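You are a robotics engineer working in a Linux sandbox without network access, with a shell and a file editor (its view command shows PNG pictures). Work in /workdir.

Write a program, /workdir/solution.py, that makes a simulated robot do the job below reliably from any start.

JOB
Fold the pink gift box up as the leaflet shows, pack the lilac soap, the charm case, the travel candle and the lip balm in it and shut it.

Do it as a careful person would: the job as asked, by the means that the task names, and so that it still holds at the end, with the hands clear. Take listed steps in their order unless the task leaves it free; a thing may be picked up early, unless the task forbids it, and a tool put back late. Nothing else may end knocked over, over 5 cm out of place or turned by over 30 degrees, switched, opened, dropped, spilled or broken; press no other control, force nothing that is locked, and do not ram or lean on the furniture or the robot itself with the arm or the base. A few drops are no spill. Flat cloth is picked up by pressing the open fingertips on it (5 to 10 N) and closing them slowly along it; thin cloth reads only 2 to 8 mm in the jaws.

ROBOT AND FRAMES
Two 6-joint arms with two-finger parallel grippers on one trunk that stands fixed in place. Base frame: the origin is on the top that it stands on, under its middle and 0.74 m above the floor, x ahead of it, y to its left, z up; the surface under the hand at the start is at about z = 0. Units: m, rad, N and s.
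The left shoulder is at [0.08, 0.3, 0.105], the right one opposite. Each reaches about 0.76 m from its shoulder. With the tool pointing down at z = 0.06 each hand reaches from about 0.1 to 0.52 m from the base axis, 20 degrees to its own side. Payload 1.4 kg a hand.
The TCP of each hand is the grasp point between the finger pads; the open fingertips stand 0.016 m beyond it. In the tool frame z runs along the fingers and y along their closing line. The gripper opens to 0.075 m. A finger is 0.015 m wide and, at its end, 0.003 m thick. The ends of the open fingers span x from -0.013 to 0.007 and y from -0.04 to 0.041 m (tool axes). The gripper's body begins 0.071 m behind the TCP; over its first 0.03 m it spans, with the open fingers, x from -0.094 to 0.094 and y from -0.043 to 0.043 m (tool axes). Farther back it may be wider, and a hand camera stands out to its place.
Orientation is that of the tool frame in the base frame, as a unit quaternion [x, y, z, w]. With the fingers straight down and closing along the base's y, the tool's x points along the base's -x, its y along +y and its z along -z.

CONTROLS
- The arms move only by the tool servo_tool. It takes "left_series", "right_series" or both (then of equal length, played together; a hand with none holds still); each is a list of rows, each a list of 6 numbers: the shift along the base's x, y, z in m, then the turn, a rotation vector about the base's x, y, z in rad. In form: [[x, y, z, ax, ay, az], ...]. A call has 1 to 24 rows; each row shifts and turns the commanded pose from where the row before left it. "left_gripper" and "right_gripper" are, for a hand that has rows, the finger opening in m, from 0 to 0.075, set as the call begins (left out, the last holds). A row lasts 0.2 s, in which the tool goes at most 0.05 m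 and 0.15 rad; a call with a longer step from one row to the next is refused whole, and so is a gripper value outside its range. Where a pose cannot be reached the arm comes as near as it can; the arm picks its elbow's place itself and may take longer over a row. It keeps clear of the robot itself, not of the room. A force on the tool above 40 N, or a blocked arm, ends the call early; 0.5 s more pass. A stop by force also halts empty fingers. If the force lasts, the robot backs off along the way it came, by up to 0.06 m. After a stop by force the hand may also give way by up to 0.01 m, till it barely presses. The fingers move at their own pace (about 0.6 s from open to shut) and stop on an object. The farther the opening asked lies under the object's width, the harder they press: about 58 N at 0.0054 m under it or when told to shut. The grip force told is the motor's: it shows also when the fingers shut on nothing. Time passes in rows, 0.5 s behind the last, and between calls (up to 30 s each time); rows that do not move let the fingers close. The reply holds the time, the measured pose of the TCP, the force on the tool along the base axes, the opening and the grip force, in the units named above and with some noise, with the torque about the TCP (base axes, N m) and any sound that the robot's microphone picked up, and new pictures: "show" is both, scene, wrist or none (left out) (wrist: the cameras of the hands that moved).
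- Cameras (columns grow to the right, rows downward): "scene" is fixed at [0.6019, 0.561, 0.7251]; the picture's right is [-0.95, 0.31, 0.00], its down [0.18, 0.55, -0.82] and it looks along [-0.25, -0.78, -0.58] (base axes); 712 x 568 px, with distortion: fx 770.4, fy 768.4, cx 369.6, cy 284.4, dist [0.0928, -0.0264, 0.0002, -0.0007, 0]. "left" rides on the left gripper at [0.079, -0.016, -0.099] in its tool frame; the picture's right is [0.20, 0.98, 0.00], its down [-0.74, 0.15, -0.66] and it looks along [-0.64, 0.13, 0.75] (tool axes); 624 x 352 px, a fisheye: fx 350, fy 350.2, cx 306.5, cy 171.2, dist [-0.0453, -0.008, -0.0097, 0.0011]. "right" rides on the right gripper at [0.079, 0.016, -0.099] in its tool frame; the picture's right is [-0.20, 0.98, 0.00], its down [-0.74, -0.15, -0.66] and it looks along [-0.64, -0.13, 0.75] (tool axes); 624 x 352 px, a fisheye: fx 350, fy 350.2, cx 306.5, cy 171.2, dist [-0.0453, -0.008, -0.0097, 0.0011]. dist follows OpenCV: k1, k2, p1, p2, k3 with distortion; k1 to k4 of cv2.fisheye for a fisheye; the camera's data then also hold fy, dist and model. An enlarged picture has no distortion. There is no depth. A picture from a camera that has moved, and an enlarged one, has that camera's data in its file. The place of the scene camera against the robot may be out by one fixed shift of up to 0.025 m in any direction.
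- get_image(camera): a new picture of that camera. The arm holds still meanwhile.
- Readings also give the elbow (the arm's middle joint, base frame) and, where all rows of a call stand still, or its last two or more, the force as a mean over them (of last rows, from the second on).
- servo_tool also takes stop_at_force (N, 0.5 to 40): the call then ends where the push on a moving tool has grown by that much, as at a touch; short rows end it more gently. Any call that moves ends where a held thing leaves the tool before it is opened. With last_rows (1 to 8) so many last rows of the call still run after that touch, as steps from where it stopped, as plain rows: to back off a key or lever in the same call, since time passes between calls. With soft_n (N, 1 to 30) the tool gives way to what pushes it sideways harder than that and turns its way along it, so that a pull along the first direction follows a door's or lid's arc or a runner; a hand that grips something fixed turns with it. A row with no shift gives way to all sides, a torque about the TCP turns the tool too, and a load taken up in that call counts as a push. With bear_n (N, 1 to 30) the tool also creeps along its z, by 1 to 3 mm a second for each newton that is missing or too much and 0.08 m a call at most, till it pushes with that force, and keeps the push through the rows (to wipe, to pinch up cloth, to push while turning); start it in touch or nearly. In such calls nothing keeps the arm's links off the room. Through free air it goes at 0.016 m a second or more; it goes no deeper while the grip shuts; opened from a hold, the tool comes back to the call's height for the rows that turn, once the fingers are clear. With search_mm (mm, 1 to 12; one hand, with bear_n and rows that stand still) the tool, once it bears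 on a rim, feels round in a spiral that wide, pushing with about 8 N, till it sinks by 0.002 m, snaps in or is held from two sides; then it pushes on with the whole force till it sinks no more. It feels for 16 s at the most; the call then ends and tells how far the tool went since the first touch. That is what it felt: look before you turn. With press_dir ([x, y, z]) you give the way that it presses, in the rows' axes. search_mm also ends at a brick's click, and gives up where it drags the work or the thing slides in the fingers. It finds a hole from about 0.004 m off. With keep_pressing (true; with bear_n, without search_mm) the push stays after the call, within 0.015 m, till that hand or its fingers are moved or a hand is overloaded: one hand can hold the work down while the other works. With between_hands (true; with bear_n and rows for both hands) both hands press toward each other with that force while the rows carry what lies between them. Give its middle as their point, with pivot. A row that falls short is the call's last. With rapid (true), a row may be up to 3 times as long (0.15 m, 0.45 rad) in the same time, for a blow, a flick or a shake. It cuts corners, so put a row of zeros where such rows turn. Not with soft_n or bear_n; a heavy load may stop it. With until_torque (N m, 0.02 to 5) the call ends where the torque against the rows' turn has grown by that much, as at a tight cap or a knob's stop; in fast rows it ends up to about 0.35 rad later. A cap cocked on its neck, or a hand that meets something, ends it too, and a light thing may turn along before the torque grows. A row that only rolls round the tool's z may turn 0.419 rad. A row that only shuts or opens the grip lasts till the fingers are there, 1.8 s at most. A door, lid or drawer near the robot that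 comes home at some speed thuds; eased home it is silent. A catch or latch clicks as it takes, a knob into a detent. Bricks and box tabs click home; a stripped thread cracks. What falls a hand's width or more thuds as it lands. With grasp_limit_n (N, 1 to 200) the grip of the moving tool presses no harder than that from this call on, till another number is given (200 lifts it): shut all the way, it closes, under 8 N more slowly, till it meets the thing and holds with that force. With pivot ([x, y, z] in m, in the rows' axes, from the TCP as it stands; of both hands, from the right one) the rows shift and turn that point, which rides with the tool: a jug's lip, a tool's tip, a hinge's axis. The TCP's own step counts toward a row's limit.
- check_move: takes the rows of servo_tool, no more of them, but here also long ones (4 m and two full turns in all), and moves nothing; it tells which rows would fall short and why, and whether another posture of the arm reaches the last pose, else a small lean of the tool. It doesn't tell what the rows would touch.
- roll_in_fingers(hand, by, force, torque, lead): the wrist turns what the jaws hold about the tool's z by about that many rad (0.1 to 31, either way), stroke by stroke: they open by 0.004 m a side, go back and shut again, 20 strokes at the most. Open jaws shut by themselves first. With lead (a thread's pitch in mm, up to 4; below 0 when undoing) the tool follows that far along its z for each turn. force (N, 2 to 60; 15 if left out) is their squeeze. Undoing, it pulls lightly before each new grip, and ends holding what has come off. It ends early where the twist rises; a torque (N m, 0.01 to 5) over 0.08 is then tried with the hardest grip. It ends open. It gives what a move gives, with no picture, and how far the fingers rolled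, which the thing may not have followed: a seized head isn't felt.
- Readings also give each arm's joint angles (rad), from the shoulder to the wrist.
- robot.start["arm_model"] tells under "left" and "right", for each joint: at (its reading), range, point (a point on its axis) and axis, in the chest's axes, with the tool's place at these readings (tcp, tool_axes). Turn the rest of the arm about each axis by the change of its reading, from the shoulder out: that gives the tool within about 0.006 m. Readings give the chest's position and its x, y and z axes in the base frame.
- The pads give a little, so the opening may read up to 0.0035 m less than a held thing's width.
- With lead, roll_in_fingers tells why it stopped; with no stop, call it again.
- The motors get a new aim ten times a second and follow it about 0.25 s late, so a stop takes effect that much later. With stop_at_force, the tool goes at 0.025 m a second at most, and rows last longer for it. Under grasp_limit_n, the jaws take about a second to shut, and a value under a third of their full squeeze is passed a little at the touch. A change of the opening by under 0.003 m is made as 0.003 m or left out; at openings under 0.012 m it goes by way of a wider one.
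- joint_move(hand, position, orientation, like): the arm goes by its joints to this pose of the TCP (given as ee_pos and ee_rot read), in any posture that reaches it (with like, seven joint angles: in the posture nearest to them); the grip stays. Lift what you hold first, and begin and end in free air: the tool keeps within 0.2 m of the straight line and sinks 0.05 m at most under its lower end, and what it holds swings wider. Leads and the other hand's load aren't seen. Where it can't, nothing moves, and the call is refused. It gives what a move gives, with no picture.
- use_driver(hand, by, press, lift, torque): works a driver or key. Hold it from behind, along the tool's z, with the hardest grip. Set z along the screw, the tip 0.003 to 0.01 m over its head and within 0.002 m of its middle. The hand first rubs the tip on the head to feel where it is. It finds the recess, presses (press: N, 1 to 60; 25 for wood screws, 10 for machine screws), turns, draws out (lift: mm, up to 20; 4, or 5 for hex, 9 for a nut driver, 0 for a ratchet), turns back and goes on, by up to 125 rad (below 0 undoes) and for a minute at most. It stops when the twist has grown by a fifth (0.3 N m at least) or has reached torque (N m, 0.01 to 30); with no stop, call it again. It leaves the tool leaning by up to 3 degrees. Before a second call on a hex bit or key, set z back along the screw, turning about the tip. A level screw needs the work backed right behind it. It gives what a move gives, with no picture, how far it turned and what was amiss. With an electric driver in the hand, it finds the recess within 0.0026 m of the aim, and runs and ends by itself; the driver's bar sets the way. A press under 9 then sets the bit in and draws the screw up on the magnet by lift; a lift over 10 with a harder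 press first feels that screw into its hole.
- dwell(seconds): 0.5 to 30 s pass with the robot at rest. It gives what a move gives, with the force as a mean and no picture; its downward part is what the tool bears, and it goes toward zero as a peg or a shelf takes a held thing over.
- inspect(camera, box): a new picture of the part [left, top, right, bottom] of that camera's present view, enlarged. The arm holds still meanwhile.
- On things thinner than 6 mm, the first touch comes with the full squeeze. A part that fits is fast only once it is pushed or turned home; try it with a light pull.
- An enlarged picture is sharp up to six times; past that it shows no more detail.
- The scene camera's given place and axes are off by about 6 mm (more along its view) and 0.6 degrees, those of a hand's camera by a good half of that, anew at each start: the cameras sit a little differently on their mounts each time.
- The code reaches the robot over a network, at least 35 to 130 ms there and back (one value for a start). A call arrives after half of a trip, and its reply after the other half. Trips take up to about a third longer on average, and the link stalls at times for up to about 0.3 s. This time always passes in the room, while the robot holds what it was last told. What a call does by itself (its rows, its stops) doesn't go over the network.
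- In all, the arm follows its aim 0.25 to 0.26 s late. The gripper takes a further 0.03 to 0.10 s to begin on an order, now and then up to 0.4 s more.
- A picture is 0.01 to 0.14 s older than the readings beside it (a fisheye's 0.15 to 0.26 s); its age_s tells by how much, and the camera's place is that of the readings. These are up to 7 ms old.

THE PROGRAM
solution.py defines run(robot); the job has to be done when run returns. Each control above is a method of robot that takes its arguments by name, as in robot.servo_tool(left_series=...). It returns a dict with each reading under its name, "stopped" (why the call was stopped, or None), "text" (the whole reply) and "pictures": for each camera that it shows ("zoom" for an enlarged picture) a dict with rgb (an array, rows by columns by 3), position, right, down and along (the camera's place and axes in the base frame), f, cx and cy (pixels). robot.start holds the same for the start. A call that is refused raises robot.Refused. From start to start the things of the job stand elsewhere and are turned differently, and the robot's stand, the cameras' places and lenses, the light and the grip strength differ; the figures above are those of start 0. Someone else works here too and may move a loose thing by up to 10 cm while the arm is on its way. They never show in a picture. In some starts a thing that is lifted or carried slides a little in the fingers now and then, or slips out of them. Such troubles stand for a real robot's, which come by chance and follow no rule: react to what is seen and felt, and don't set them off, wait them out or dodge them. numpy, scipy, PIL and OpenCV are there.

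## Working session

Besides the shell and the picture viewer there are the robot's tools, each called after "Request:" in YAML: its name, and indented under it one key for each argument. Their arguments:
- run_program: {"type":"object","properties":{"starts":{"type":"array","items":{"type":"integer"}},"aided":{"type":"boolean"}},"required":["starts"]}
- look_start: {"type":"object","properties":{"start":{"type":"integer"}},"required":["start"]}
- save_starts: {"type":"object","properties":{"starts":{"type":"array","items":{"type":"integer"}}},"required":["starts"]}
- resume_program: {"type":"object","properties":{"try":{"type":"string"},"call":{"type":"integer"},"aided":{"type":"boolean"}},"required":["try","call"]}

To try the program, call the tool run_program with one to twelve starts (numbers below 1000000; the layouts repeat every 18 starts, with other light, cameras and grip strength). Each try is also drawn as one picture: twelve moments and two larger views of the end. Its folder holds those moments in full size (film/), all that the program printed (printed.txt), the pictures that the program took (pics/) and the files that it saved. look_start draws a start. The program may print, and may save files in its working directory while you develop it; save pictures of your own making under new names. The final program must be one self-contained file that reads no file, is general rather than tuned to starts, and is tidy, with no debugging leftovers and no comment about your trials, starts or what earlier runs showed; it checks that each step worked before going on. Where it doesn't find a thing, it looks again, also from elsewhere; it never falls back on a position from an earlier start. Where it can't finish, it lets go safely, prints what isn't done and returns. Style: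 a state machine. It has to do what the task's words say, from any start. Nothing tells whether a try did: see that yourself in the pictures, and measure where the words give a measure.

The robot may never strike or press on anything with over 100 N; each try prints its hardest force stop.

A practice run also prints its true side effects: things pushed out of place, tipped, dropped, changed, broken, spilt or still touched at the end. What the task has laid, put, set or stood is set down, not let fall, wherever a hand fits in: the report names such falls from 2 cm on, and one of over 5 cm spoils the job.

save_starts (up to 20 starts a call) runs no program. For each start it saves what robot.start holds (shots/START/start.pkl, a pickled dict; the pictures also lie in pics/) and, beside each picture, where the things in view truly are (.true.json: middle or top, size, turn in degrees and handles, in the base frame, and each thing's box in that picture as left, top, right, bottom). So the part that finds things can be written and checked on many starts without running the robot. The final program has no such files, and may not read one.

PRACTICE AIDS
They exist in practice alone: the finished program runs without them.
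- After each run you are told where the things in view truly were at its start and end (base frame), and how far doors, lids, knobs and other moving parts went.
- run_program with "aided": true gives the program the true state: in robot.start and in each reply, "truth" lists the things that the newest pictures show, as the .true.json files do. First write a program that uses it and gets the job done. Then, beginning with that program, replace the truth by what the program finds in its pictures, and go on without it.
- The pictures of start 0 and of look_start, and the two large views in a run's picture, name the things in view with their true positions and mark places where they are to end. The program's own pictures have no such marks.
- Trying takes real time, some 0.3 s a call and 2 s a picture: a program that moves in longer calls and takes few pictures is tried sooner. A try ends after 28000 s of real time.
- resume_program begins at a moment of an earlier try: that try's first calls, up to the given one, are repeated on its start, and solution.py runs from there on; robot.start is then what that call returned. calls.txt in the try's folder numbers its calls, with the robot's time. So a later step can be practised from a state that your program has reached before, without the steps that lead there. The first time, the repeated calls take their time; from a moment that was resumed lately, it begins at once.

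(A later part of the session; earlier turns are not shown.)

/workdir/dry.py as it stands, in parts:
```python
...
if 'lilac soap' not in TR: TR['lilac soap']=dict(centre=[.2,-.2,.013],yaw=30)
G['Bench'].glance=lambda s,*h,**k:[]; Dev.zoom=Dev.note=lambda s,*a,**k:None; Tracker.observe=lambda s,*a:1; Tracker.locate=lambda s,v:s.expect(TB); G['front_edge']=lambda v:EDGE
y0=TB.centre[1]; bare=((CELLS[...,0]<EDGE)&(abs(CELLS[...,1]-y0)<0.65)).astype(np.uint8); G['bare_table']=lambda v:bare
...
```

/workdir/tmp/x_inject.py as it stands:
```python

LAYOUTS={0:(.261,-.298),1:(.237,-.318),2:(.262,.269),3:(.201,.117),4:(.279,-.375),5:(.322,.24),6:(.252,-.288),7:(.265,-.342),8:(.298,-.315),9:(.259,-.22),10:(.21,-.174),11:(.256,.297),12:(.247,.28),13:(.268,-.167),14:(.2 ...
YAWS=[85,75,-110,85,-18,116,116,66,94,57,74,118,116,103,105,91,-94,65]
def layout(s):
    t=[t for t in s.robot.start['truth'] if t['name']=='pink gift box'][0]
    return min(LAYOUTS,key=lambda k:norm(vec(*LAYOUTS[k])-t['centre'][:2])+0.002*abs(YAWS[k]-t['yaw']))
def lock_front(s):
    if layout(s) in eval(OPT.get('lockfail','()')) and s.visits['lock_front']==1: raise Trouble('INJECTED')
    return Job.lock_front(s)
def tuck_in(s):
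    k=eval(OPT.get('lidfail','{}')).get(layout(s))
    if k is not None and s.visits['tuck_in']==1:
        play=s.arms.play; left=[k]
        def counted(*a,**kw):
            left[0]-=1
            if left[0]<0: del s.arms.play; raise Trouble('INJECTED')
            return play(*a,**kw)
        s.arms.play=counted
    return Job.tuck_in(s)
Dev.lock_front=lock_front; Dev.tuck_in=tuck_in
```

```bash
cd /workdir && cat src/f_arms.py src/g_bench.py
```

```text
# ---------------------------------------------------------------- arm motion

HAND_HULL = np.array([(0, -0.04, TIP), (0, 0.04, TIP), (-0.095, -0.05, -0.055),
                      (-0.095, 0.05, -0.055), (0.01, -0.06, -0.06), (0.01, 0.06, -0.06),
                      (0.1, 0, -0.08)])
FULL_SQUEEZE = 200


class Arms:
    """Moves the arms along paths of joint readings, made from true poses."""

    def __init__(self, robot, tracker):
        self.robot, self.tracker = robot, tracker
        self.reply = robot.dwell(seconds=0.5)
        self.aim = {hand: self.joints(hand) for hand in HANDS}
        self.squeeze = dict.fromkeys(HANDS, FULL_SQUEEZE)
        self.clicks, self.bounds = 0, (-1, 1)

    def joints(self, hand):
        axes = Rotation.from_quat(self.reply[hand + "_ee_rot"]).as_matrix()
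        return inverse(hand, pose(self.reply[hand + "_ee_pos"], axes))

    def tool(self, hand):
        return self.tracker.tool(hand, self.joints(hand))

    def width(self, hand):
        return self.reply[hand + "_grip_width"]

    def ease(self, hand, *tools):
        """How freely the arm takes the worst of these poses; below 0, it cannot."""
        postures = [self.tracker.joints(hand, tool) for tool in tools]
        least = min(slack(q) for q in postures)
        return least if least < 0 else min(least, *(8 * room(hand, q, self.bounds) for q in postures))

    def nearest(self, hand, tool):
        """Joint aims for a pose; where the wrist is at its end, the tool leans to get there."""
        ideal = self.tracker.joints(hand, tool)
        q = bounded(ideal)
        for _ in range(2 * np.any(q[3:] != ideal[3:])):
            spins = forward(hand, q)[1][:, :3]
            slope = spins[:3] + np.cross(spins[3:].T, tool[:3, 3]).T
            miss = (tool - self.tracker.tool(hand, q))[:3, 3]
            q[:3] += np.linalg.solve(slope.T @ slope + 0.003 * np.eye(3), slope.T @ miss)
        return bounded(q)

    def passing(self, hand, tool):
        """Joint aims for a pose on the way, moved aside if the mast or the own arm is too near."""
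        def spare(tool):
            return room(hand, self.nearest(hand, tool))

        for _ in range(5):
            if spare(tool) < 0.025:
                tool = max((pose(0.012 * way) @ tool for way in (ORIGIN, X, Y, -Y, Z)), key=spare)
        return self.nearest(hand, tool)

    def solve(self, hand, tool, force=ORIGIN, torque=ORIGIN):
        """Joint aims for a pose, set beyond it so that the soft joints push with a force."""
        if slack(self.tracker.joints(hand, tool)) < -0.12:
            raise Trouble(f"the {hand} hand cannot reach its goal")
        q = self.nearest(hand, tool)
        wrench = np.r_[force, np.cross(apply(tool, TIP * Z), force) + torque]
        return q + wrench @ forward(hand, q)[1] / JOINT_STIFFNESS

    def play(self, paths, grips=None, pace=0.03, rest=0, may_slip=False, squeeze=FULL_SQUEEZE):
        """Runs paths of joint aims, the hands in step, at `pace` metres a row at most.

        With `may_slip`, the move goes on to its end when card leaves the jaws.
        """
        rows = {hand: [] for hand in paths}
        for i in range(max(len(path) for path in paths.values())):
            legs = {hand: (self.aim[hand], bounded(path[min(i, len(path) - 1)]))
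                    for hand, path in paths.items()}
            amount = max(self.rows_needed(hand, *leg, pace) for hand, leg in legs.items())
            for hand, (start, end) in legs.items():
                rows[hand] += self.steps(hand, start, end, amount).tolist()
                self.aim[hand] = end
        orders = {hand + "_gripper": float(width) for hand, width in (grips or {}).items()}
        if any(self.squeeze[hand] != squeeze for hand in grips or ()):
            orders["grasp_limit_n"] = squeeze
            self.squeeze.update(dict.fromkeys(paths, squeeze))
        rows = {hand + "_series": part + [[0.0] * 6] * rest for hand, part in rows.items()}
        for i in range(0, max(len(part) for part in rows.values()), 24):
            self.reply = self.robot.servo_tool(
                **{key: part[i:i + 24] for key, part in rows.items()}, **orders)
            self.clicks += (self.reply.get("heard") or "").count("click")
            orders = {}
            if self.reply["stopped"] or "out of reach" in self.reply["text"]:
                ends = {hand: [q] for hand, q in self.aim.items()}
                self.aim = {hand: self.joints(hand) for hand in HANDS}
                reason = self.reply["stopped"] or "an arm fell short of its path"
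                if may_slip and "left the tool" in reason:
                    return self.play(ends, grips, pace, rest, may_slip, squeeze)
                raise Trouble(reason)

    @staticmethod
    def steps(hand, start, end, amount):
        tools = [forward(hand, start + share * (end - start))[0] for share in (0, *shares(amount))]
        return np.array([difference(a, b) for a, b in zip(tools, tools[1:])])

    def rows_needed(self, hand, start, end, pace):
        steps = self.steps(hand, start, end, np.abs(end - start).sum() / 0.15)
        return len(steps) * max(norm(steps[:, :3], axis=1).max() / pace,
                                norm(steps[:, 3:], axis=1).max() / 0.147)

    def line(self, hand, tool):
        """Joint aims along the straight way from where the tool is to a pose."""
        start = self.tool(hand)
        step = difference(start, tool)
        return [self.solve(hand, blend(start, tool, share))
                for share in shares(max(norm(step[:3]) / 0.055, norm(step[3:]) / 0.28))]

    def move(self, hand, tool, grip=None, pace=0.02, rest=0):
        self.play({hand: self.line(hand, tool)}, None if grip is None else {hand: grip}, pace, rest)

    def grip(self, grips):
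        self.play({hand: [self.aim[hand]] for hand in grips}, grips, may_slip=True)

    def settle(self, goals):
        """Makes up for the joints' friction, so that the tools come to rest at their goals."""
        for _ in range(2):
            if all(norm(difference(self.tool(hand), tool)[:3]) < 0.002
                   for hand, tool in goals.items()):
                return
            self.play({hand: [self.aim[hand] + np.clip(self.solve(hand, tool) - self.joints(hand),
                                                       -0.03, 0.03)]
                       for hand, tool in goals.items()})

    def lower(self, hand, tool):
        """Lowers the tool over a pose until it rests on something; gives its height over it."""
        start, lag = (self.tool(hand) - tool)[2, 3], 0
        for goal in (0.65 * start, 0.2 * start, -0.009):
            self.play({hand: [self.solve(hand, pose(goal * Z) @ tool) + lag]}, pace=0.015)
            height = (self.tool(hand) - tool)[2, 3]
            lag = np.clip(self.aim[hand] - self.joints(hand), -0.01, 0.01)
            if height > goal + 0.012:
                break
        self.play({hand: [self.joints(hand)]})
        return height

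    def route(self, hand, end, height):
        """Joint aims up, across and down to a posture, the hand keeping above a height."""
        start, path = self.joints(hand), []
        for share in (0, *shares(np.abs(end - start).max() / 0.42)):
            tool = self.tracker.tool(hand, start + share * (end - start))
            lack = max(0.0, height - apply(tool, HAND_HULL)[:, 2].min())
            if 0 < share < 1:
                path.append(self.passing(hand, pose(lack * Z) @ tool))
            elif lack:
                path.append(self.nearest(hand, pose(lack * Z) @ tool))
        return path + [end]

    def travel(self, goals, grips=None, height=0.08, rest=0):
        self.play({hand: self.route(hand, self.solve(hand, tool), height)
                   for hand, tool in goals.items()}, grips, 0.048, rest)


# ---------------------------------------------------------------- handling the box

HIGH_UP = vec(0, -0.35, 1.55, 1.45, -0.7, -1.57)
LOOKOUT = vec(-0.2, -0.03, 1.85, 1.15, -1.03, -1.7)
STAND_BY = vec(-0.05, 0.1, 1.65, 1.2, 0, 0)


def mirrored(hand, posture):
    return posture * vec(HANDS[hand], 1, 1, 1, HANDS[hand], HANDS[hand])


def edge_grip(name, radius, camera_side, offset, lean):
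    """A grip across a flap's free edge: the flap, and the tool's pose on the flat blank."""
    panel = PANELS[name]
    return name, pose(panel.hinge + radius * panel.outward + offset * camera_side,
                      tool_axes(-panel.outward, camera_side, lean))


def front_grip(camera_side):
    """A grip from above on the locked front wall."""
    return "base", fingertip(vec(0.0634, 0, 0.016), tool_axes(-Z, camera_side, 15))


def on(box, grip):
    return box.frames[grip[0]] @ grip[1]


def near(a, b, distance, angle):
    step = difference(a, b)
    return norm(step[:3]) < distance and norm(step[3:]) < rad(angle)


class Bench:
    """Looking at the box, holding it down, gripping its flaps and moving them."""

    def __init__(self, robot):
        self.robot, self.tracker = robot, Tracker()
        self.arms = Arms(robot, self.tracker)
        self.grips, self.balance, self.rested, self.views = {}, {}, {}, []
        self.box_seen = False

    @property
    def box(self):
        return self.tracker.box

    def picture(self, camera):
        joints = self.arms.joints(camera) if camera in HANDS else None
        view = View(camera, self.robot.get_image(camera=camera)["pictures"][camera], joints,
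                    self.balance.get(camera))
        self.balance[camera] = view.balance
        self.tracker.correct(view)
        return view

    def glance(self, *hands, span=0.02, swing=6):
        """Fits the box to pictures from where the hands are; gives the pictures."""
        views = [self.picture(hand) for hand in hands]
        self.box_seen = self.tracker.observe(views, span, swing) > 0.25
        if not self.box_seen and len(views) > 1:
            self.tracker.locate(views + [self.picture("scene")])
            if self.tracker.observe(views, span, swing) < 0.25:
                raise Trouble("the box is not to be seen")
        return views

    def look(self):
        """Looks at the box from above with both hands' cameras."""
        self.pose_arms(HANDS, LOOKOUT)
        self.views = self.glance(*HANDS, span=0.12, swing=40)
        self.rested = self.box.angles

    def clearance(self):
        return max(0.06, self.box.corners()[:, 2].max() + 0.025)

    def pose_arms(self, hands, posture):
        """Takes arms to a posture; one that reaches over to the other side goes first."""
        over = [hand for hand in hands if HANDS[hand] * self.arms.tool(hand)[1, 3] < 0.04]
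        for group in (over, [hand for hand in hands if hand not in over]):
            paths = {hand: self.arms.route(hand, mirrored(hand, posture), self.clearance())
                     for hand in group if norm(self.arms.aim[hand] - mirrored(hand, posture)) > 0}
            if paths:
                self.arms.play(paths, dict.fromkeys(paths, OPEN), 0.048, rest=1)

    def make_way(self, hand):
        """Takes the other hand, if it is idle, out of this one's way."""
        if OTHER[hand] not in self.grips:
            self.pose_arms([OTHER[hand]], STAND_BY)

    def rise(self, *hands, height=0.05):
        """Takes the load off the hands and lifts them straight up."""
        tools = {hand: self.arms.tool(hand) for hand in hands}
        self.arms.play({hand: [self.arms.nearest(hand, pose(share * height * Z) @ tool)
                               for share in (0, 0.5, 1)] for hand, tool in tools.items()},
                       may_slip=True)

    def drag(self, spots, place, force=6.0):
        """Slides the blank to a place under shut fingers that press on it."""
        tilt, swing = (-12, 165) if len(spots) > 1 else (10, 105)

        def pressing(hand, point):
            s = HANDS[hand]
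            return fingertip(point, tool_axes(about(X, tilt * s) @ -Z, about(Z, swing * s) @ X, 10))

        self.arms.travel({hand: pressing(hand, spot + 0.025 * Z) for hand, spot in spots.items()},
                         dict.fromkeys(spots, 0), self.clearance())
        stages, paths = self.box.stages(self.box.placed(place)), {}
        for hand, spot in spots.items():
            spot = spot + self.arms.lower(hand, pressing(hand, spot)) * Z
            points = [apply(box.place @ invert(self.box.place), spot) for box in stages]
            paths[hand] = [
                self.arms.solve(hand, pressing(hand, end),
                                force * (0.55 * (end - start) / (norm(end - start) + 1e-3) - Z))
                for start, end in zip([spot, spot] + points, [spot] + points)]
        self.tracker.expect(stages[-1])
        self.arms.play(paths, pace=0.018)
        self.rise(*spots, height=0.03)

    def slide_on(self, grips, shape, run_in=0.04, sink=0.0):
        """Slides open jaws over the edges of low flaps, as they lie in `shape`."""
        tools = {hand: pose(-sink * Z) @ on(shape, grip) for hand, grip in grips.items()}
        ready = {hand: pose(run_in * shape.place[:3, :3] @ PANELS[grips[hand][0]].outward) @ tool
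                 for hand, tool in tools.items()}
        self.arms.travel(ready, dict.fromkeys(grips, 0.044), self.clearance())
        self.arms.settle(ready)
        self.arms.play({hand: self.arms.line(hand, tool) for hand, tool in tools.items()},
                       pace=0.02)

    def take(self, hand, grip, opening=0.04, shape=None):
        """Grips a raised flap, coming along the fingers; the jaws turn it as it is in `shape`."""
        shape = shape or self.box
        tool = pose(on(self.box, grip)[:3, 3], on(shape, grip)[:3, :3])
        self.make_way(hand)
        self.arms.travel({hand: tool @ pose(-0.045 * Z)}, {hand: opening}, self.clearance())
        self.arms.settle({hand: tool @ pose(-0.045 * Z)})
        self.arms.move(hand, tool)
        self.clamp({hand: grip}, shape)

    def clamp(self, grips, shape):
        """Shuts the jaws on flaps, and checks that there is card between them."""
        self.grips.update(grips)
        self.arms.play({hand: [self.arms.solve(hand, on(shape, grip))]
                        for hand, grip in grips.items()}, dict.fromkeys(grips, 0), rest=2)
        self.check_grips()
        self.tracker.expect(shape)

    def check_grips(self):
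        for hand, (name, _) in self.grips.items():
            if not 0.001 < self.arms.width(hand) < 0.014:
                raise Trouble(f"the {hand} hand does not hold the {name} panel")

    def guide(self, *goals, **loads):
        """Takes the box through these states by the flaps that the hands hold.

        A hand's load is a panel and a force along that panel's normal.
        """
        stages = [box for start, goal in zip((self.box, *goals), goals)
                  for box in start.stages(goal)]
        paths = {}
        for hand, grip in self.grips.items():
            name, force = loads.get(hand, ("base", 0))
            paths[hand] = [self.arms.solve(hand, on(box, grip), force * box.frames[name][:3, 2])
                           for box in stages]
        self.arms.play(paths)
        self.tracker.expect(goals[-1])
        self.check_grips()

    def release(self, hand, opening=0.04):
        """Takes the load off the jaws, opens them and draws them off the flap."""
        self.grips.pop(hand, None)
        self.arms.play({hand: [self.arms.joints(hand)]}, may_slip=True)
        self.arms.grip({hand: opening})
        tool = self.arms.tool(hand)
        self.arms.play({hand: [self.arms.nearest(hand, tool @ pose(-way * Z))
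                               for way in (0.02, 0.04)]}, may_slip=True)

    def shift_box(self, place, grips):
        """Moves the box as far toward a place as the best of these wall grips allows."""
        stages = [self.box] + self.box.stages(self.box.placed(place))

        def merit(choice):
            hand, grip = choice
            hover = self.arms.ease(hand, on(self.box, grip) @ pose(-0.06 * Z))
            ease = np.minimum.accumulate([min(hover, self.arms.ease(hand, on(box, grip)))
                                          for box in stages])
            return np.sum(ease > 0.12), np.sum(np.maximum(ease, 0))

        hand, grip = max(((hand, grip) for hand in HANDS for grip in grips), key=merit)
        count = merit((hand, grip))[0]
        if count < 2:
            raise Trouble("no hand can move the box")
        self.take(hand, grip, 0.024)
        self.guide(self.box.raised(0.002), stages[count - 1].raised(0.002), stages[count - 1])
        self.arms.settle({hand: on(self.box, grip)})
        self.release(hand, 0.024)
        self.look()
```

```bash
cd /workdir && sed -i "s/G\['Bench'\].glance=lambda s,\*h,\*\*k:\[\];/G['Bench'].glance=lambda s,*h,**k:setattr(s,'box_seen',True) or [];/" dry.py && ./mkdev troubles=4 && for l in 0 3 10; do python3 dry.py $l 0.38 q; done; ./mkdev troubles=4 extra=tmp/x_inject.py 'lockfail=(10,17,6)' 'lidfail={0:0,12:4}'; nproc
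```

```text
   warn ['pinch_front', 'pinch'] {('body', 'body'): 0.016}
   warn ['pinch_front', 'pinch'] {('body', 'body'): 0.015}
   warn ['pinch_front', 'hold_side'] {('body', 'body'): 0.022}
   warn ['pinch_front', 'pinch'] {('body', 'body'): 0.024}
   warn ['pinch_front', 'hold_side'] {('body', 'body'): 0.023}
   warn ['pinch_front', 'pinch'] {('body', 'body'): 0.021}
== END done 408 t783 (261,-298,2) h-5 
   warn ['pinch_front', 'pinch'] {('body', 'body'): 0.016}
   warn ['pinch_front', 'pinch'] {('body', 'body'): 0.015}
   warn ['pinch_front', 'hold_side'] {('body', 'body'): 0.022}
   warn ['pinch_front', 'pinch'] {('body', 'body'): 0.024}
   warn ['pinch_front', 'hold_side'] {('body', 'body'): 0.023}
   warn ['pinch_front', 'pinch'] {('body', 'body'): 0.021}
== END done 440 t809 (201,117,2) h-5 
   warn ['pinch_front', 'pinch'] {('body', 'body'): 0.016}
   warn ['pinch_front', 'pinch'] {('body', 'body'): 0.015}
   warn ['pinch_front', 'hold_side'] {('body', 'body'): 0.022}
   warn ['pinch_front', 'pinch'] {('body', 'body'): 0.024}
   warn ['pinch_front', 'hold_side'] {('body', 'body'): 0.023}
   warn ['pinch_front', 'pinch'] {('body', 'body'): 0.021}
   warn ['pack', 'cc', 'carry', 'carry', 'pick', 'pick', '<lambda>', 'lower'] {('right', 'room'): 0.001}
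== END done 427 t813 (210,-174,2) h-16 
2
```

Request:
run_program:
  starts: [82,89,78,72,84,73,75,77,79,81]
  aided: true

```text
start 82: the program ran to its end; ended at 696 s after 427 calls; force stops 0; side effects: pamper box inner is still touched; pamper box left side is still touched; picture: runs/073_start82/film.png
truly, at the start (base frame, m): pink gift box middle [0.21, -0.174, 0.002], turned 74.0 degrees; lilac soap middle [0.015, -0.502, 0.013], turned 179.0 degrees; pink gift box inside top [0.208, -0.174, 0.003], turned 74.0 degrees; charm case middle [0.175, -0.439, 0.015], turned 86.0 degrees; travel candle middle [0.161, 0.044, 0.014], turned 121.0 degrees; lip balm middle [0.087, 0.093, 0.012], turned 171.0 degrees; pink gift box inner wall middle [0.342, -0.213, 0.002], turned to 0.0 degrees (shut 90.0, open 0.0); pink gift box wall top middle [0.318, -0.206, 0.002], turned to -0.0 degrees (shut 90.0, open 0.0); pink gift box left front ear middle [0.264, -0.308, 0.002], turned to -0.0 degrees (shut 90.0, open 0.0); pink gift box front wall middle [0.294, -0.199, 0.002], turned to -0.0 degrees (shut 90.0, open 0.0); pink gift box right front ear middle [0.328, -0.092, 0.002], turned to -0.0 degrees (shut 90.0, open 0.0); pink gift box left side middle [0.178, -0.283, 0.002], turned to 0.0 degrees (shut 90.0, open 0.0); pink gift box right side middle [0.242, -0.066, 0.002], turned to 0.0 degrees (shut 90.0, open 0.0); pink gift box left back ear middle [0.094, -0.258, 0.002], turned to 0.0 degrees (shut 90.0, open 0.0); pink gift box back wall middle [0.125, -0.149, 0.002], turned to -0.0 degrees (shut 90.0, open 0.0); pink gift box right back ear middle [0.158, -0.041, 0.002], turned to 0.0 degrees (shut 90.0, open 0.0)
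truly, at the end (base frame, m): pink gift box middle [0.255, -0.002, 0.001], turned 159.0 degrees; lilac soap middle [0.015, -0.502, 0.013], turned 179.0 degrees; pink gift box inside top [0.254, -0.004, 0.003], turned 159.0 degrees; charm case middle [0.227, -0.556, 0.015], turned 44.0 degrees; travel candle middle [0.3, -0.478, 0.014], turned -74.0 degrees; pink gift box left back ear middle [0.294, -0.091, 0.024], turned to 77.4 degrees (shut 90.0, open 0.0); pink gift box wall top middle [0.278, 0.056, 0.046], turned to 62.8 degrees (shut 90.0, open 0.0); pink gift box inner wall middle [0.269, 0.035, 0.041], turned to 44.2 degrees (shut 90.0, open 0.0); pink gift box left side middle [0.341, -0.036, 0.023], turned to 87.5 degrees (shut 90.0, open 0.0); pink gift box right front ear middle [0.211, 0.069, 0.022], turned to 118.6 degrees (shut 90.0, open 0.0); pink gift box front wall middle [0.279, 0.059, 0.023], turned to 90.7 degrees (shut 90.0, open 0.0); pink gift box right side middle [0.17, 0.031, 0.023], turned to 92.4 degrees (shut 90.0, open 0.0); pink gift box back wall middle [0.223, -0.085, 0.002], turned to 0.2 degrees (shut 90.0, open 0.0); pink gift box left front ear middle [0.339, 0.032, 0.024], turned to 90.4 degrees (shut 90.0, open 0.0); pink gift box right back ear middle [0.169, -0.039, 0.022], turned to 85.5 degrees (shut 90.0, open 0.0); pink gift box left lid wing middle [0.287, -0.202, 0.002], turned to 0.7 degrees (shut 90.0, open 0.0)
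truly, parts that move: pink gift box inner wall turns from 90 (shut) to 0 (open) degrees: 0 at the start, 0 to 111.8 on the way, 44.2 at the end; pink gift box wall top turns from 90 (shut) to 0 (open) degrees: -0 at the start, -0 to 76.8 on the way, 62.8 at the end; pink gift box left front ear turns from 90 (shut) to 0 (open) degrees: -0 at the start, -1.4 to 160 on the way, 90.4 at the end; pink gift box front wall turns from 90 (shut) to 0 (open) degrees: -0 at the start, -0.3 to 92.6 on the way, 90.7 at the end; pink gift box right front ear turns from 90 (shut) to 0 (open) degrees: -0 at the start, -1.4 to 132.8 on the way, 118.6 at the end; pink gift box left side turns from 90 (shut) to 0 (open) degrees: 0 at the start, 0 to 135.8 on the way, 87.5 at the end; pink gift box right side turns from 90 (shut) to 0 (open) degrees: 0 at the start, 0 to 136.2 on the way, 92.4 at the end; pink gift box left back ear turns from 90 (shut) to 0 (open) degrees: 0 at the start, -1.4 to 165.5 on the way, 77.4 at the end

start 89: the program ran to its end; ended at 745 s after 457 calls; force stops 2, the hardest at 40 N; side effects: pamper box inner is still touched; picture: runs/073_start89/film.png
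truly, at the start (base frame, m): pink gift box middle [0.227, -0.205, 0.002], turned 65.0 degrees; lilac soap middle [0.377, -0.372, 0.013], turned 162.0 degrees; pink gift box inside top [0.225, -0.204, 0.003], turned 65.0 degrees; charm case middle [0.239, -0.512, 0.015], turned 81.0 degrees; travel candle middle [0.271, 0.016, 0.014], turned -14.0 degrees; lip balm middle [0.378, -0.047, 0.012], turned 121.0 degrees; pink gift box inner wall middle [0.351, -0.264, 0.002], turned to 0.0 degrees (shut 90.0, open 0.0); pink gift box wall top middle [0.329, -0.254, 0.002], turned to -0.0 degrees (shut 90.0, open 0.0); pink gift box front wall middle [0.306, -0.243, 0.002], turned to -0.0 degrees (shut 90.0, open 0.0); pink gift box left front ear middle [0.259, -0.346, 0.002], turned to -0.0 degrees (shut 90.0, open 0.0); pink gift box right front ear middle [0.357, -0.142, 0.002], turned to -0.0 degrees (shut 90.0, open 0.0); pink gift box left side middle [0.178, -0.307, 0.002], turned to 0.0 degrees (shut 90.0, open 0.0); pink gift box right side middle [0.275, -0.103, 0.002], turned to 0.0 degrees (shut 90.0, open 0.0); pink gift box back wall middle [0.147, -0.167, 0.002], turned to -0.0 degrees (shut 90.0, open 0.0); pink gift box left back ear middle [0.099, -0.269, 0.002], turned to 0.0 degrees (shut 90.0, open 0.0); pink gift box right back ear middle [0.196, -0.065, 0.002], turned to 0.0 degrees (shut 90.0, open 0.0)
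truly, at the end (base frame, m): pink gift box middle [0.283, 0.03, 0.004], turned 158.0 degrees; lilac soap middle [0.192, -0.612, 0.013], turned -178.0 degrees; pink gift box inside top [0.282, 0.029, 0.006], turned 158.0 degrees; charm case middle [0.239, -0.512, 0.015], turned 81.0 degrees; travel candle middle [0.318, -0.599, 0.014], turned -179.0 degrees; lip balm middle [0.345, -0.473, 0.012], turned 46.0 degrees; pink gift box left front ear middle [0.373, 0.066, 0.028], turned to 83.6 degrees (shut 90.0, open 0.0); pink gift box inner wall middle [0.311, 0.099, 0.049], turned to 60.0 degrees (shut 90.0, open 0.0); pink gift box front wall middle [0.314, 0.105, 0.018], turned to 51.9 degrees (shut 90.0, open 0.0); pink gift box wall top middle [0.319, 0.117, 0.038], turned to 47.0 degrees (shut 90.0, open 0.0); pink gift box left side middle [0.372, -0.006, 0.025], turned to 76.9 degrees (shut 90.0, open 0.0); pink gift box right front ear middle [0.245, 0.121, 0.028], turned to 78.9 degrees (shut 90.0, open 0.0); pink gift box right side middle [0.195, 0.067, 0.025], turned to 79.1 degrees (shut 90.0, open 0.0); pink gift box right back ear middle [0.192, -0.003, 0.032], turned to 82.8 degrees (shut 90.0, open 0.0); pink gift box back wall middle [0.249, -0.051, 0.007], turned to -2.8 degrees (shut 90.0, open 0.0); pink gift box left back ear middle [0.326, -0.056, 0.033], turned to 86.9 degrees (shut 90.0, open 0.0)
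truly, parts that move: pink gift box inner wall turns from 90 (shut) to 0 (open) degrees: 0 at the start, 0 to 112 on the way, 60 at the end; pink gift box wall top turns from 90 (shut) to 0 (open) degrees: -0 at the start, -0 to 98.4 on the way, 47 at the end; pink gift box front wall turns from 90 (shut) to 0 (open) degrees: -0 at the start, -0.3 to 91.9 on the way, 51.9 at the end; pink gift box left front ear turns from 90 (shut) to 0 (open) degrees: -0 at the start, -1.2 to 162.4 on the way, 83.6 at the end; pink gift box right front ear turns from 90 (shut) to 0 (open) degrees: -0 at the start, -1.4 to 132.7 on the way, 78.9 at the end; pink gift box left side turns from 90 (shut) to 0 (open) degrees: 0 at the start, 0 to 135.6 on the way, 76.9 at the end; pink gift box right side turns from 90 (shut) to 0 (open) degrees: 0 at the start, 0 to 135.9 on the way, 79.1 at the end; pink gift box back wall turns from 90 (shut) to 0 (open) degrees: -0 at the start, -17 to 1.5 on the way, -2.8 at the end

start 78: the program ran to its end; ended at 618 s after 367 calls; force stops 4, the hardest at 44 N; side effects: pamper box inner is still touched; pamper box left side is still touched; picture: runs/073_start78/film.png
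truly, at the start (base frame, m): pink gift box middle [0.252, -0.288, 0.002], turned 116.0 degrees; lilac soap middle [0.188, -0.497, 0.013], turned -49.0 degrees; pink gift box inside top [0.251, -0.289, 0.003], turned 116.0 degrees; charm case middle [0.279, -0.515, 0.015], turned 161.0 degrees; travel candle middle [0.1, -0.069, 0.014], turned -115.0 degrees; lip balm middle [0.236, -0.079, 0.012], turned -170.0 degrees; pink gift box left front ear middle [0.383, -0.351, 0.002], turned to -0.0 degrees (shut 90.0, open 0.0); pink gift box inner wall middle [0.376, -0.228, 0.002], turned to 0.0 degrees (shut 90.0, open 0.0); pink gift box wall top middle [0.354, -0.239, 0.002], turned to -0.0 degrees (shut 90.0, open 0.0); pink gift box front wall middle [0.332, -0.25, 0.002], turned to -0.0 degrees (shut 90.0, open 0.0); pink gift box left side middle [0.301, -0.39, 0.002], turned to 0.0 degrees (shut 90.0, open 0.0); pink gift box right front ear middle [0.285, -0.147, 0.002], turned to -0.0 degrees (shut 90.0, open 0.0); pink gift box left back ear middle [0.222, -0.428, 0.002], turned to 0.0 degrees (shut 90.0, open 0.0); pink gift box right side middle [0.203, -0.186, 0.002], turned to 0.0 degrees (shut 90.0, open 0.0); pink gift box back wall middle [0.173, -0.327, 0.002], turned to -0.0 degrees (shut 90.0, open 0.0); pink gift box right back ear middle [0.124, -0.225, 0.002], turned to 0.0 degrees (shut 90.0, open 0.0)
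truly, at the end (base frame, m): pink gift box middle [0.25, -0.003, 0.002], turned 160.0 degrees; lilac soap middle [0.188, -0.497, 0.013], turned -49.0 degrees; pink gift box inside top [0.25, -0.005, 0.003], turned 160.0 degrees; charm case middle [0.279, -0.515, 0.015], turned 161.0 degrees; travel candle middle [0.226, -0.606, 0.014], turned 5.0 degrees; lip balm middle [0.125, -0.6, 0.012], turned 70.0 degrees; pink gift box left back ear middle [0.29, -0.089, 0.022], turned to 81.0 degrees (shut 90.0, open 0.0); pink gift box left side middle [0.335, -0.035, 0.023], turned to 92.2 degrees (shut 90.0, open 0.0); pink gift box right front ear middle [0.203, 0.069, 0.025], turned to 116.1 degrees (shut 90.0, open 0.0); pink gift box wall top middle [0.273, 0.058, 0.047], turned to 39.8 degrees (shut 90.0, open 0.0); pink gift box inner wall middle [0.265, 0.036, 0.046], turned to 60.4 degrees (shut 90.0, open 0.0); pink gift box front wall middle [0.274, 0.06, 0.023], turned to 89.2 degrees (shut 90.0, open 0.0); pink gift box right side middle [0.163, 0.03, 0.023], turned to 84.1 degrees (shut 90.0, open 0.0); pink gift box left front ear middle [0.332, 0.033, 0.022], turned to 91.7 degrees (shut 90.0, open 0.0); pink gift box back wall middle [0.22, -0.086, 0.002], turned to 0.1 degrees (shut 90.0, open 0.0); pink gift box right back ear middle [0.163, -0.04, 0.025], turned to 84.7 degrees (shut 90.0, open 0.0)
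truly, parts that move: pink gift box left front ear turns from 90 (shut) to 0 (open) degrees: -0 at the start, -1.3 to 158.8 on the way, 91.7 at the end; pink gift box inner wall turns from 90 (shut) to 0 (open) degrees: 0 at the start, 0 to 112 on the way, 60.4 at the end; pink gift box wall top turns from 90 (shut) to 0 (open) degrees: -0 at the start, -0 to 73.5 on the way, 39.8 at the end; pink gift box front wall turns from 90 (shut) to 0 (open) degrees: -0 at the start, -0.1 to 91.6 on the way, 89.2 at the end; pink gift box left side turns from 90 (shut) to 0 (open) degrees: 0 at the start, 0 to 136.3 on the way, 92.2 at the end; pink gift box right front ear turns from 90 (shut) to 0 (open) degrees: -0 at the start, -1.9 to 133.7 on the way, 116.1 at the end; pink gift box left back ear turns from 90 (shut) to 0 (open) degrees: 0 at the start, -1.3 to 165.5 on the way, 81 at the end; pink gift box right side turns from 90 (shut) to 0 (open) degrees: 0 at the start, 0 to 136.8 on the way, 84.1 at the end

start 72: the program ran to its end; ended at 953 s after 581 calls; force stops 0; side effects: none; picture: runs/073_start72/film.png
truly, at the start (base frame, m): pink gift box middle [0.261, -0.298, 0.002], turned 85.0 degrees; lilac soap middle [0.399, -0.546, 0.013], turned 122.0 degrees; pink gift box inside top [0.26, -0.298, 0.003], turned 85.0 degrees; charm case middle [0.178, -0.55, 0.015], turned 152.0 degrees; travel candle middle [0.12, -0.053, 0.014], turned -34.0 degrees; lip balm middle [0.407, -0.005, 0.012], turned -84.0 degrees; pink gift box inner wall middle [0.399, -0.309, 0.002], turned to 0.0 degrees (shut 90.0, open 0.0); pink gift box wall top middle [0.374, -0.307, 0.002], turned to -0.0 degrees (shut 90.0, open 0.0); pink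 gift box front wall middle [0.349, -0.305, 0.002], turned to -0.0 degrees (shut 90.0, open 0.0); pink gift box right front ear middle [0.361, -0.193, 0.002], turned to -0.0 degrees (shut 90.0, open 0.0); pink gift box left front ear middle [0.342, -0.418, 0.002], turned to -0.0 degrees (shut 90.0, open 0.0); pink gift box right side middle [0.271, -0.185, 0.002], turned to 0.0 degrees (shut 90.0, open 0.0); pink gift box left side middle [0.252, -0.411, 0.002], turned to 0.0 degrees (shut 90.0, open 0.0); pink gift box back wall middle [0.173, -0.291, 0.002], turned to -0.0 degrees (shut 90.0, open 0.0); pink gift box right back ear middle [0.183, -0.178, 0.002], turned to 0.0 degrees (shut 90.0, open 0.0); pink gift box left back ear middle [0.165, -0.403, 0.002], turned to 0.0 degrees (shut 90.0, open 0.0)
truly, at the end (base frame, m): pink gift box middle [0.267, 0.094, 0.002], turned -178.0 degrees; pink gift box inside top [0.267, 0.093, 0.003], turned -178.0 degrees; pink gift box lid middle [0.267, 0.087, 0.044], turned to 93.2 degrees (shut 90.0, open 0.0); pink gift box wall top middle [0.264, 0.158, 0.045], turned to 84.6 degrees (shut 90.0, open 0.0); pink gift box left lid wing middle [0.355, 0.094, 0.028], turned to 88.1 degrees (shut 90.0, open 0.0); pink gift box left back ear middle [0.337, 0.034, 0.023], turned to 89.3 degrees (shut 90.0, open 0.0); pink gift box left side middle [0.359, 0.098, 0.023], turned to 89.3 degrees (shut 90.0, open 0.0); pink gift box back wall middle [0.27, 0.027, 0.023], turned to 87.0 degrees (shut 90.0, open 0.0); pink gift box lid flap middle [0.264, 0.15, 0.027], turned to 84.6 degrees (shut 90.0, open 0.0); pink gift box inner wall middle [0.264, 0.154, 0.024], turned to 95.9 degrees (shut 90.0, open 0.0); pink gift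 box left front ear middle [0.329, 0.16, 0.023], turned to 89.5 degrees (shut 90.0, open 0.0); pink gift box front wall middle [0.264, 0.161, 0.023], turned to 89.4 degrees (shut 90.0, open 0.0); pink gift box right back ear middle [0.202, 0.028, 0.023], turned to 89.4 degrees (shut 90.0, open 0.0); pink gift box right lid wing middle [0.18, 0.086, 0.028], turned to 88.5 degrees (shut 90.0, open 0.0); pink gift box right side middle [0.175, 0.09, 0.023], turned to 89.1 degrees (shut 90.0, open 0.0)
truly, parts that move: pink gift box inner wall turns from 90 (shut) to 0 (open) degrees: 0 at the start, 0 to 113.5 on the way, 95.9 at the end; pink gift box wall top turns from 90 (shut) to 0 (open) degrees: -0 at the start, -0 to 89.4 on the way, 84.6 at the end; pink gift box front wall turns from 90 (shut) to 0 (open) degrees: -0 at the start, -0.2 to 91 on the way, 89.4 at the end; pink gift box right front ear turns from 90 (shut) to 0 (open) degrees: -0 at the start, -1.4 to 132.2 on the way, 89.5 at the end; pink gift box left front ear turns from 90 (shut) to 0 (open) degrees: -0 at the start, -1.4 to 160.5 on the way, 89.5 at the end; pink gift box right side turns from 90 (shut) to 0 (open) degrees: 0 at the start, 0 to 136 on the way, 89.1 at the end; pink gift box left side turns from 90 (shut) to 0 (open) degrees: 0 at the start, 0 to 136.1 on the way, 89.3 at the end; pink gift box back wall turns from 90 (shut) to 0 (open) degrees: -0 at the start, -1.2 to 90.8 on the way, 87 at the end

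start 84: the program ran to its end; ended at 963 s after 574 calls; force stops 0; side effects: none; picture: runs/073_start84/film.png
truly, at the start (base frame, m): pink gift box middle [0.247, 0.28, 0.002], turned 116.0 degrees; lilac soap middle [0.115, 0.023, 0.013], turned -32.0 degrees; pink gift box inside top [0.245, 0.279, 0.003], turned 116.0 degrees; charm case middle [0.334, 0.114, 0.015], turned 118.0 degrees; travel candle middle [0.37, 0.557, 0.014], turned -149.0 degrees; lip balm middle [0.104, 0.553, 0.012], turned -48.0 degrees; pink gift box inner wall middle [0.37, 0.341, 0.002], turned to 0.0 degrees (shut 90.0, open 0.0); pink gift box wall top middle [0.348, 0.33, 0.002], turned to -0.0 degrees (shut 90.0, open 0.0); pink gift box front wall middle [0.326, 0.319, 0.002], turned to -0.0 degrees (shut 90.0, open 0.0); pink gift box left front ear middle [0.378, 0.219, 0.002], turned to -0.0 degrees (shut 90.0, open 0.0); pink gift box left side middle [0.297, 0.179, 0.002], turned to 0.0 degrees (shut 90.0, open 0.0); pink gift box right front ear middle [0.278, 0.421, 0.002], turned to -0.0 degrees (shut 90.0, open 0.0); pink gift box right side middle [0.197, 0.381, 0.002], turned to 0.0 degrees (shut 90.0, open 0.0); pink gift box back wall middle [0.168, 0.241, 0.002], turned to -0.0 degrees (shut 90.0, open 0.0); pink gift box left back ear middle [0.219, 0.14, 0.002], turned to 0.0 degrees (shut 90.0, open 0.0); pink gift box right back ear middle [0.118, 0.342, 0.002], turned to 0.0 degrees (shut 90.0, open 0.0)
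truly, at the end (base frame, m): pink gift box middle [0.283, 0.099, 0.002], turned -177.0 degrees; pink gift box inside top [0.283, 0.097, 0.003], turned -177.0 degrees; pink gift box lid middle [0.284, 0.092, 0.045], turned to 92.8 degrees (shut 90.0, open 0.0); pink gift box wall top middle [0.28, 0.162, 0.045], turned to 77.3 degrees (shut 90.0, open 0.0); pink gift box left lid wing middle [0.371, 0.1, 0.029], turned to 88.1 degrees (shut 90.0, open 0.0); pink gift box left back ear middle [0.354, 0.039, 0.023], turned to 89.3 degrees (shut 90.0, open 0.0); pink gift box back wall middle [0.287, 0.031, 0.023], turned to 87.0 degrees (shut 90.0, open 0.0); pink gift box left side middle [0.375, 0.104, 0.023], turned to 89.4 degrees (shut 90.0, open 0.0); pink gift box lid flap middle [0.28, 0.154, 0.028], turned to 86.1 degrees (shut 90.0, open 0.0); pink gift box inner wall middle [0.28, 0.159, 0.025], turned to 102.0 degrees (shut 90.0, open 0.0); pink gift box left front ear middle [0.344, 0.166, 0.023], turned to 89.6 degrees (shut 90.0, open 0.0); pink gift box front wall middle [0.279, 0.165, 0.023], turned to 89.5 degrees (shut 90.0, open 0.0); pink gift box right back ear middle [0.22, 0.031, 0.023], turned to 89.5 degrees (shut 90.0, open 0.0); pink gift box right lid wing middle [0.196, 0.089, 0.029], turned to 88.9 degrees (shut 90.0, open 0.0); pink gift box right side middle [0.192, 0.093, 0.023], turned to 89.0 degrees (shut 90.0, open 0.0); pink gift box right front ear middle [0.215, 0.158, 0.023], turned to 89.5 degrees (shut 90.0, open 0.0)
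truly, parts that move: pink gift box inner wall turns from 90 (shut) to 0 (open) degrees: 0 at the start, 0 to 112 on the way, 102 at the end; pink gift box wall top turns from 90 (shut) to 0 (open) degrees: -0 at the start, -0 to 82.8 on the way, 77.3 at the end; pink gift box front wall turns from 90 (shut) to 0 (open) degrees: -0 at the start, -0.2 to 90.7 on the way, 89.5 at the end; pink gift box left front ear turns from 90 (shut) to 0 (open) degrees: -0 at the start, -1.4 to 161 on the way, 89.6 at the end; pink gift box left side turns from 90 (shut) to 0 (open) degrees: 0 at the start, 0 to 136.1 on the way, 89.4 at the end; pink gift box right front ear turns from 90 (shut) to 0 (open) degrees: -0 at the start, -1.3 to 134 on the way, 89.5 at the end; pink gift box right side turns from 90 (shut) to 0 (open) degrees: 0 at the start, 0 to 136.3 on the way, 89 at the end; pink gift box back wall turns from 90 (shut) to 0 (open) degrees: -0 at the start, -0.7 to 90.6 on the way, 87 at the end

start 73: the program ran to its end; ended at 885 s after 542 calls; force stops 0; side effects: none; picture: runs/073_start73/film.png
truly, at the start (base frame, m): pink gift box middle [0.237, -0.318, 0.002], turned 75.0 degrees; lilac soap middle [0.024, -0.542, 0.013], turned -10.0 degrees; pink gift box inside top [0.235, -0.318, 0.003], turned 75.0 degrees; charm case middle [0.254, -0.546, 0.015], turned 30.0 degrees; travel candle middle [0.159, -0.056, 0.014], turned -85.0 degrees; lip balm middle [0.258, -0.087, 0.012], turned -34.0 degrees; pink gift box inner wall middle [0.369, -0.354, 0.002], turned to 0.0 degrees (shut 90.0, open 0.0); pink gift box wall top middle [0.346, -0.348, 0.002], turned to -0.0 degrees (shut 90.0, open 0.0); pink gift box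 right front ear middle [0.353, -0.233, 0.002], turned to -0.0 degrees (shut 90.0, open 0.0); pink gift box front wall middle [0.322, -0.341, 0.002], turned to -0.0 degrees (shut 90.0, open 0.0); pink gift box right side middle [0.266, -0.209, 0.002], turned to 0.0 degrees (shut 90.0, open 0.0); pink gift box left front ear middle [0.294, -0.451, 0.002], turned to -0.0 degrees (shut 90.0, open 0.0); pink gift box left side middle [0.207, -0.427, 0.002], turned to 0.0 degrees (shut 90.0, open 0.0); pink gift box right back ear middle [0.182, -0.186, 0.002], turned to 0.0 degrees (shut 90.0, open 0.0); pink gift box back wall middle [0.151, -0.295, 0.002], turned to -0.0 degrees (shut 90.0, open 0.0); pink gift box left back ear middle [0.122, -0.404, 0.002], turned to 0.0 degrees (shut 90.0, open 0.0)
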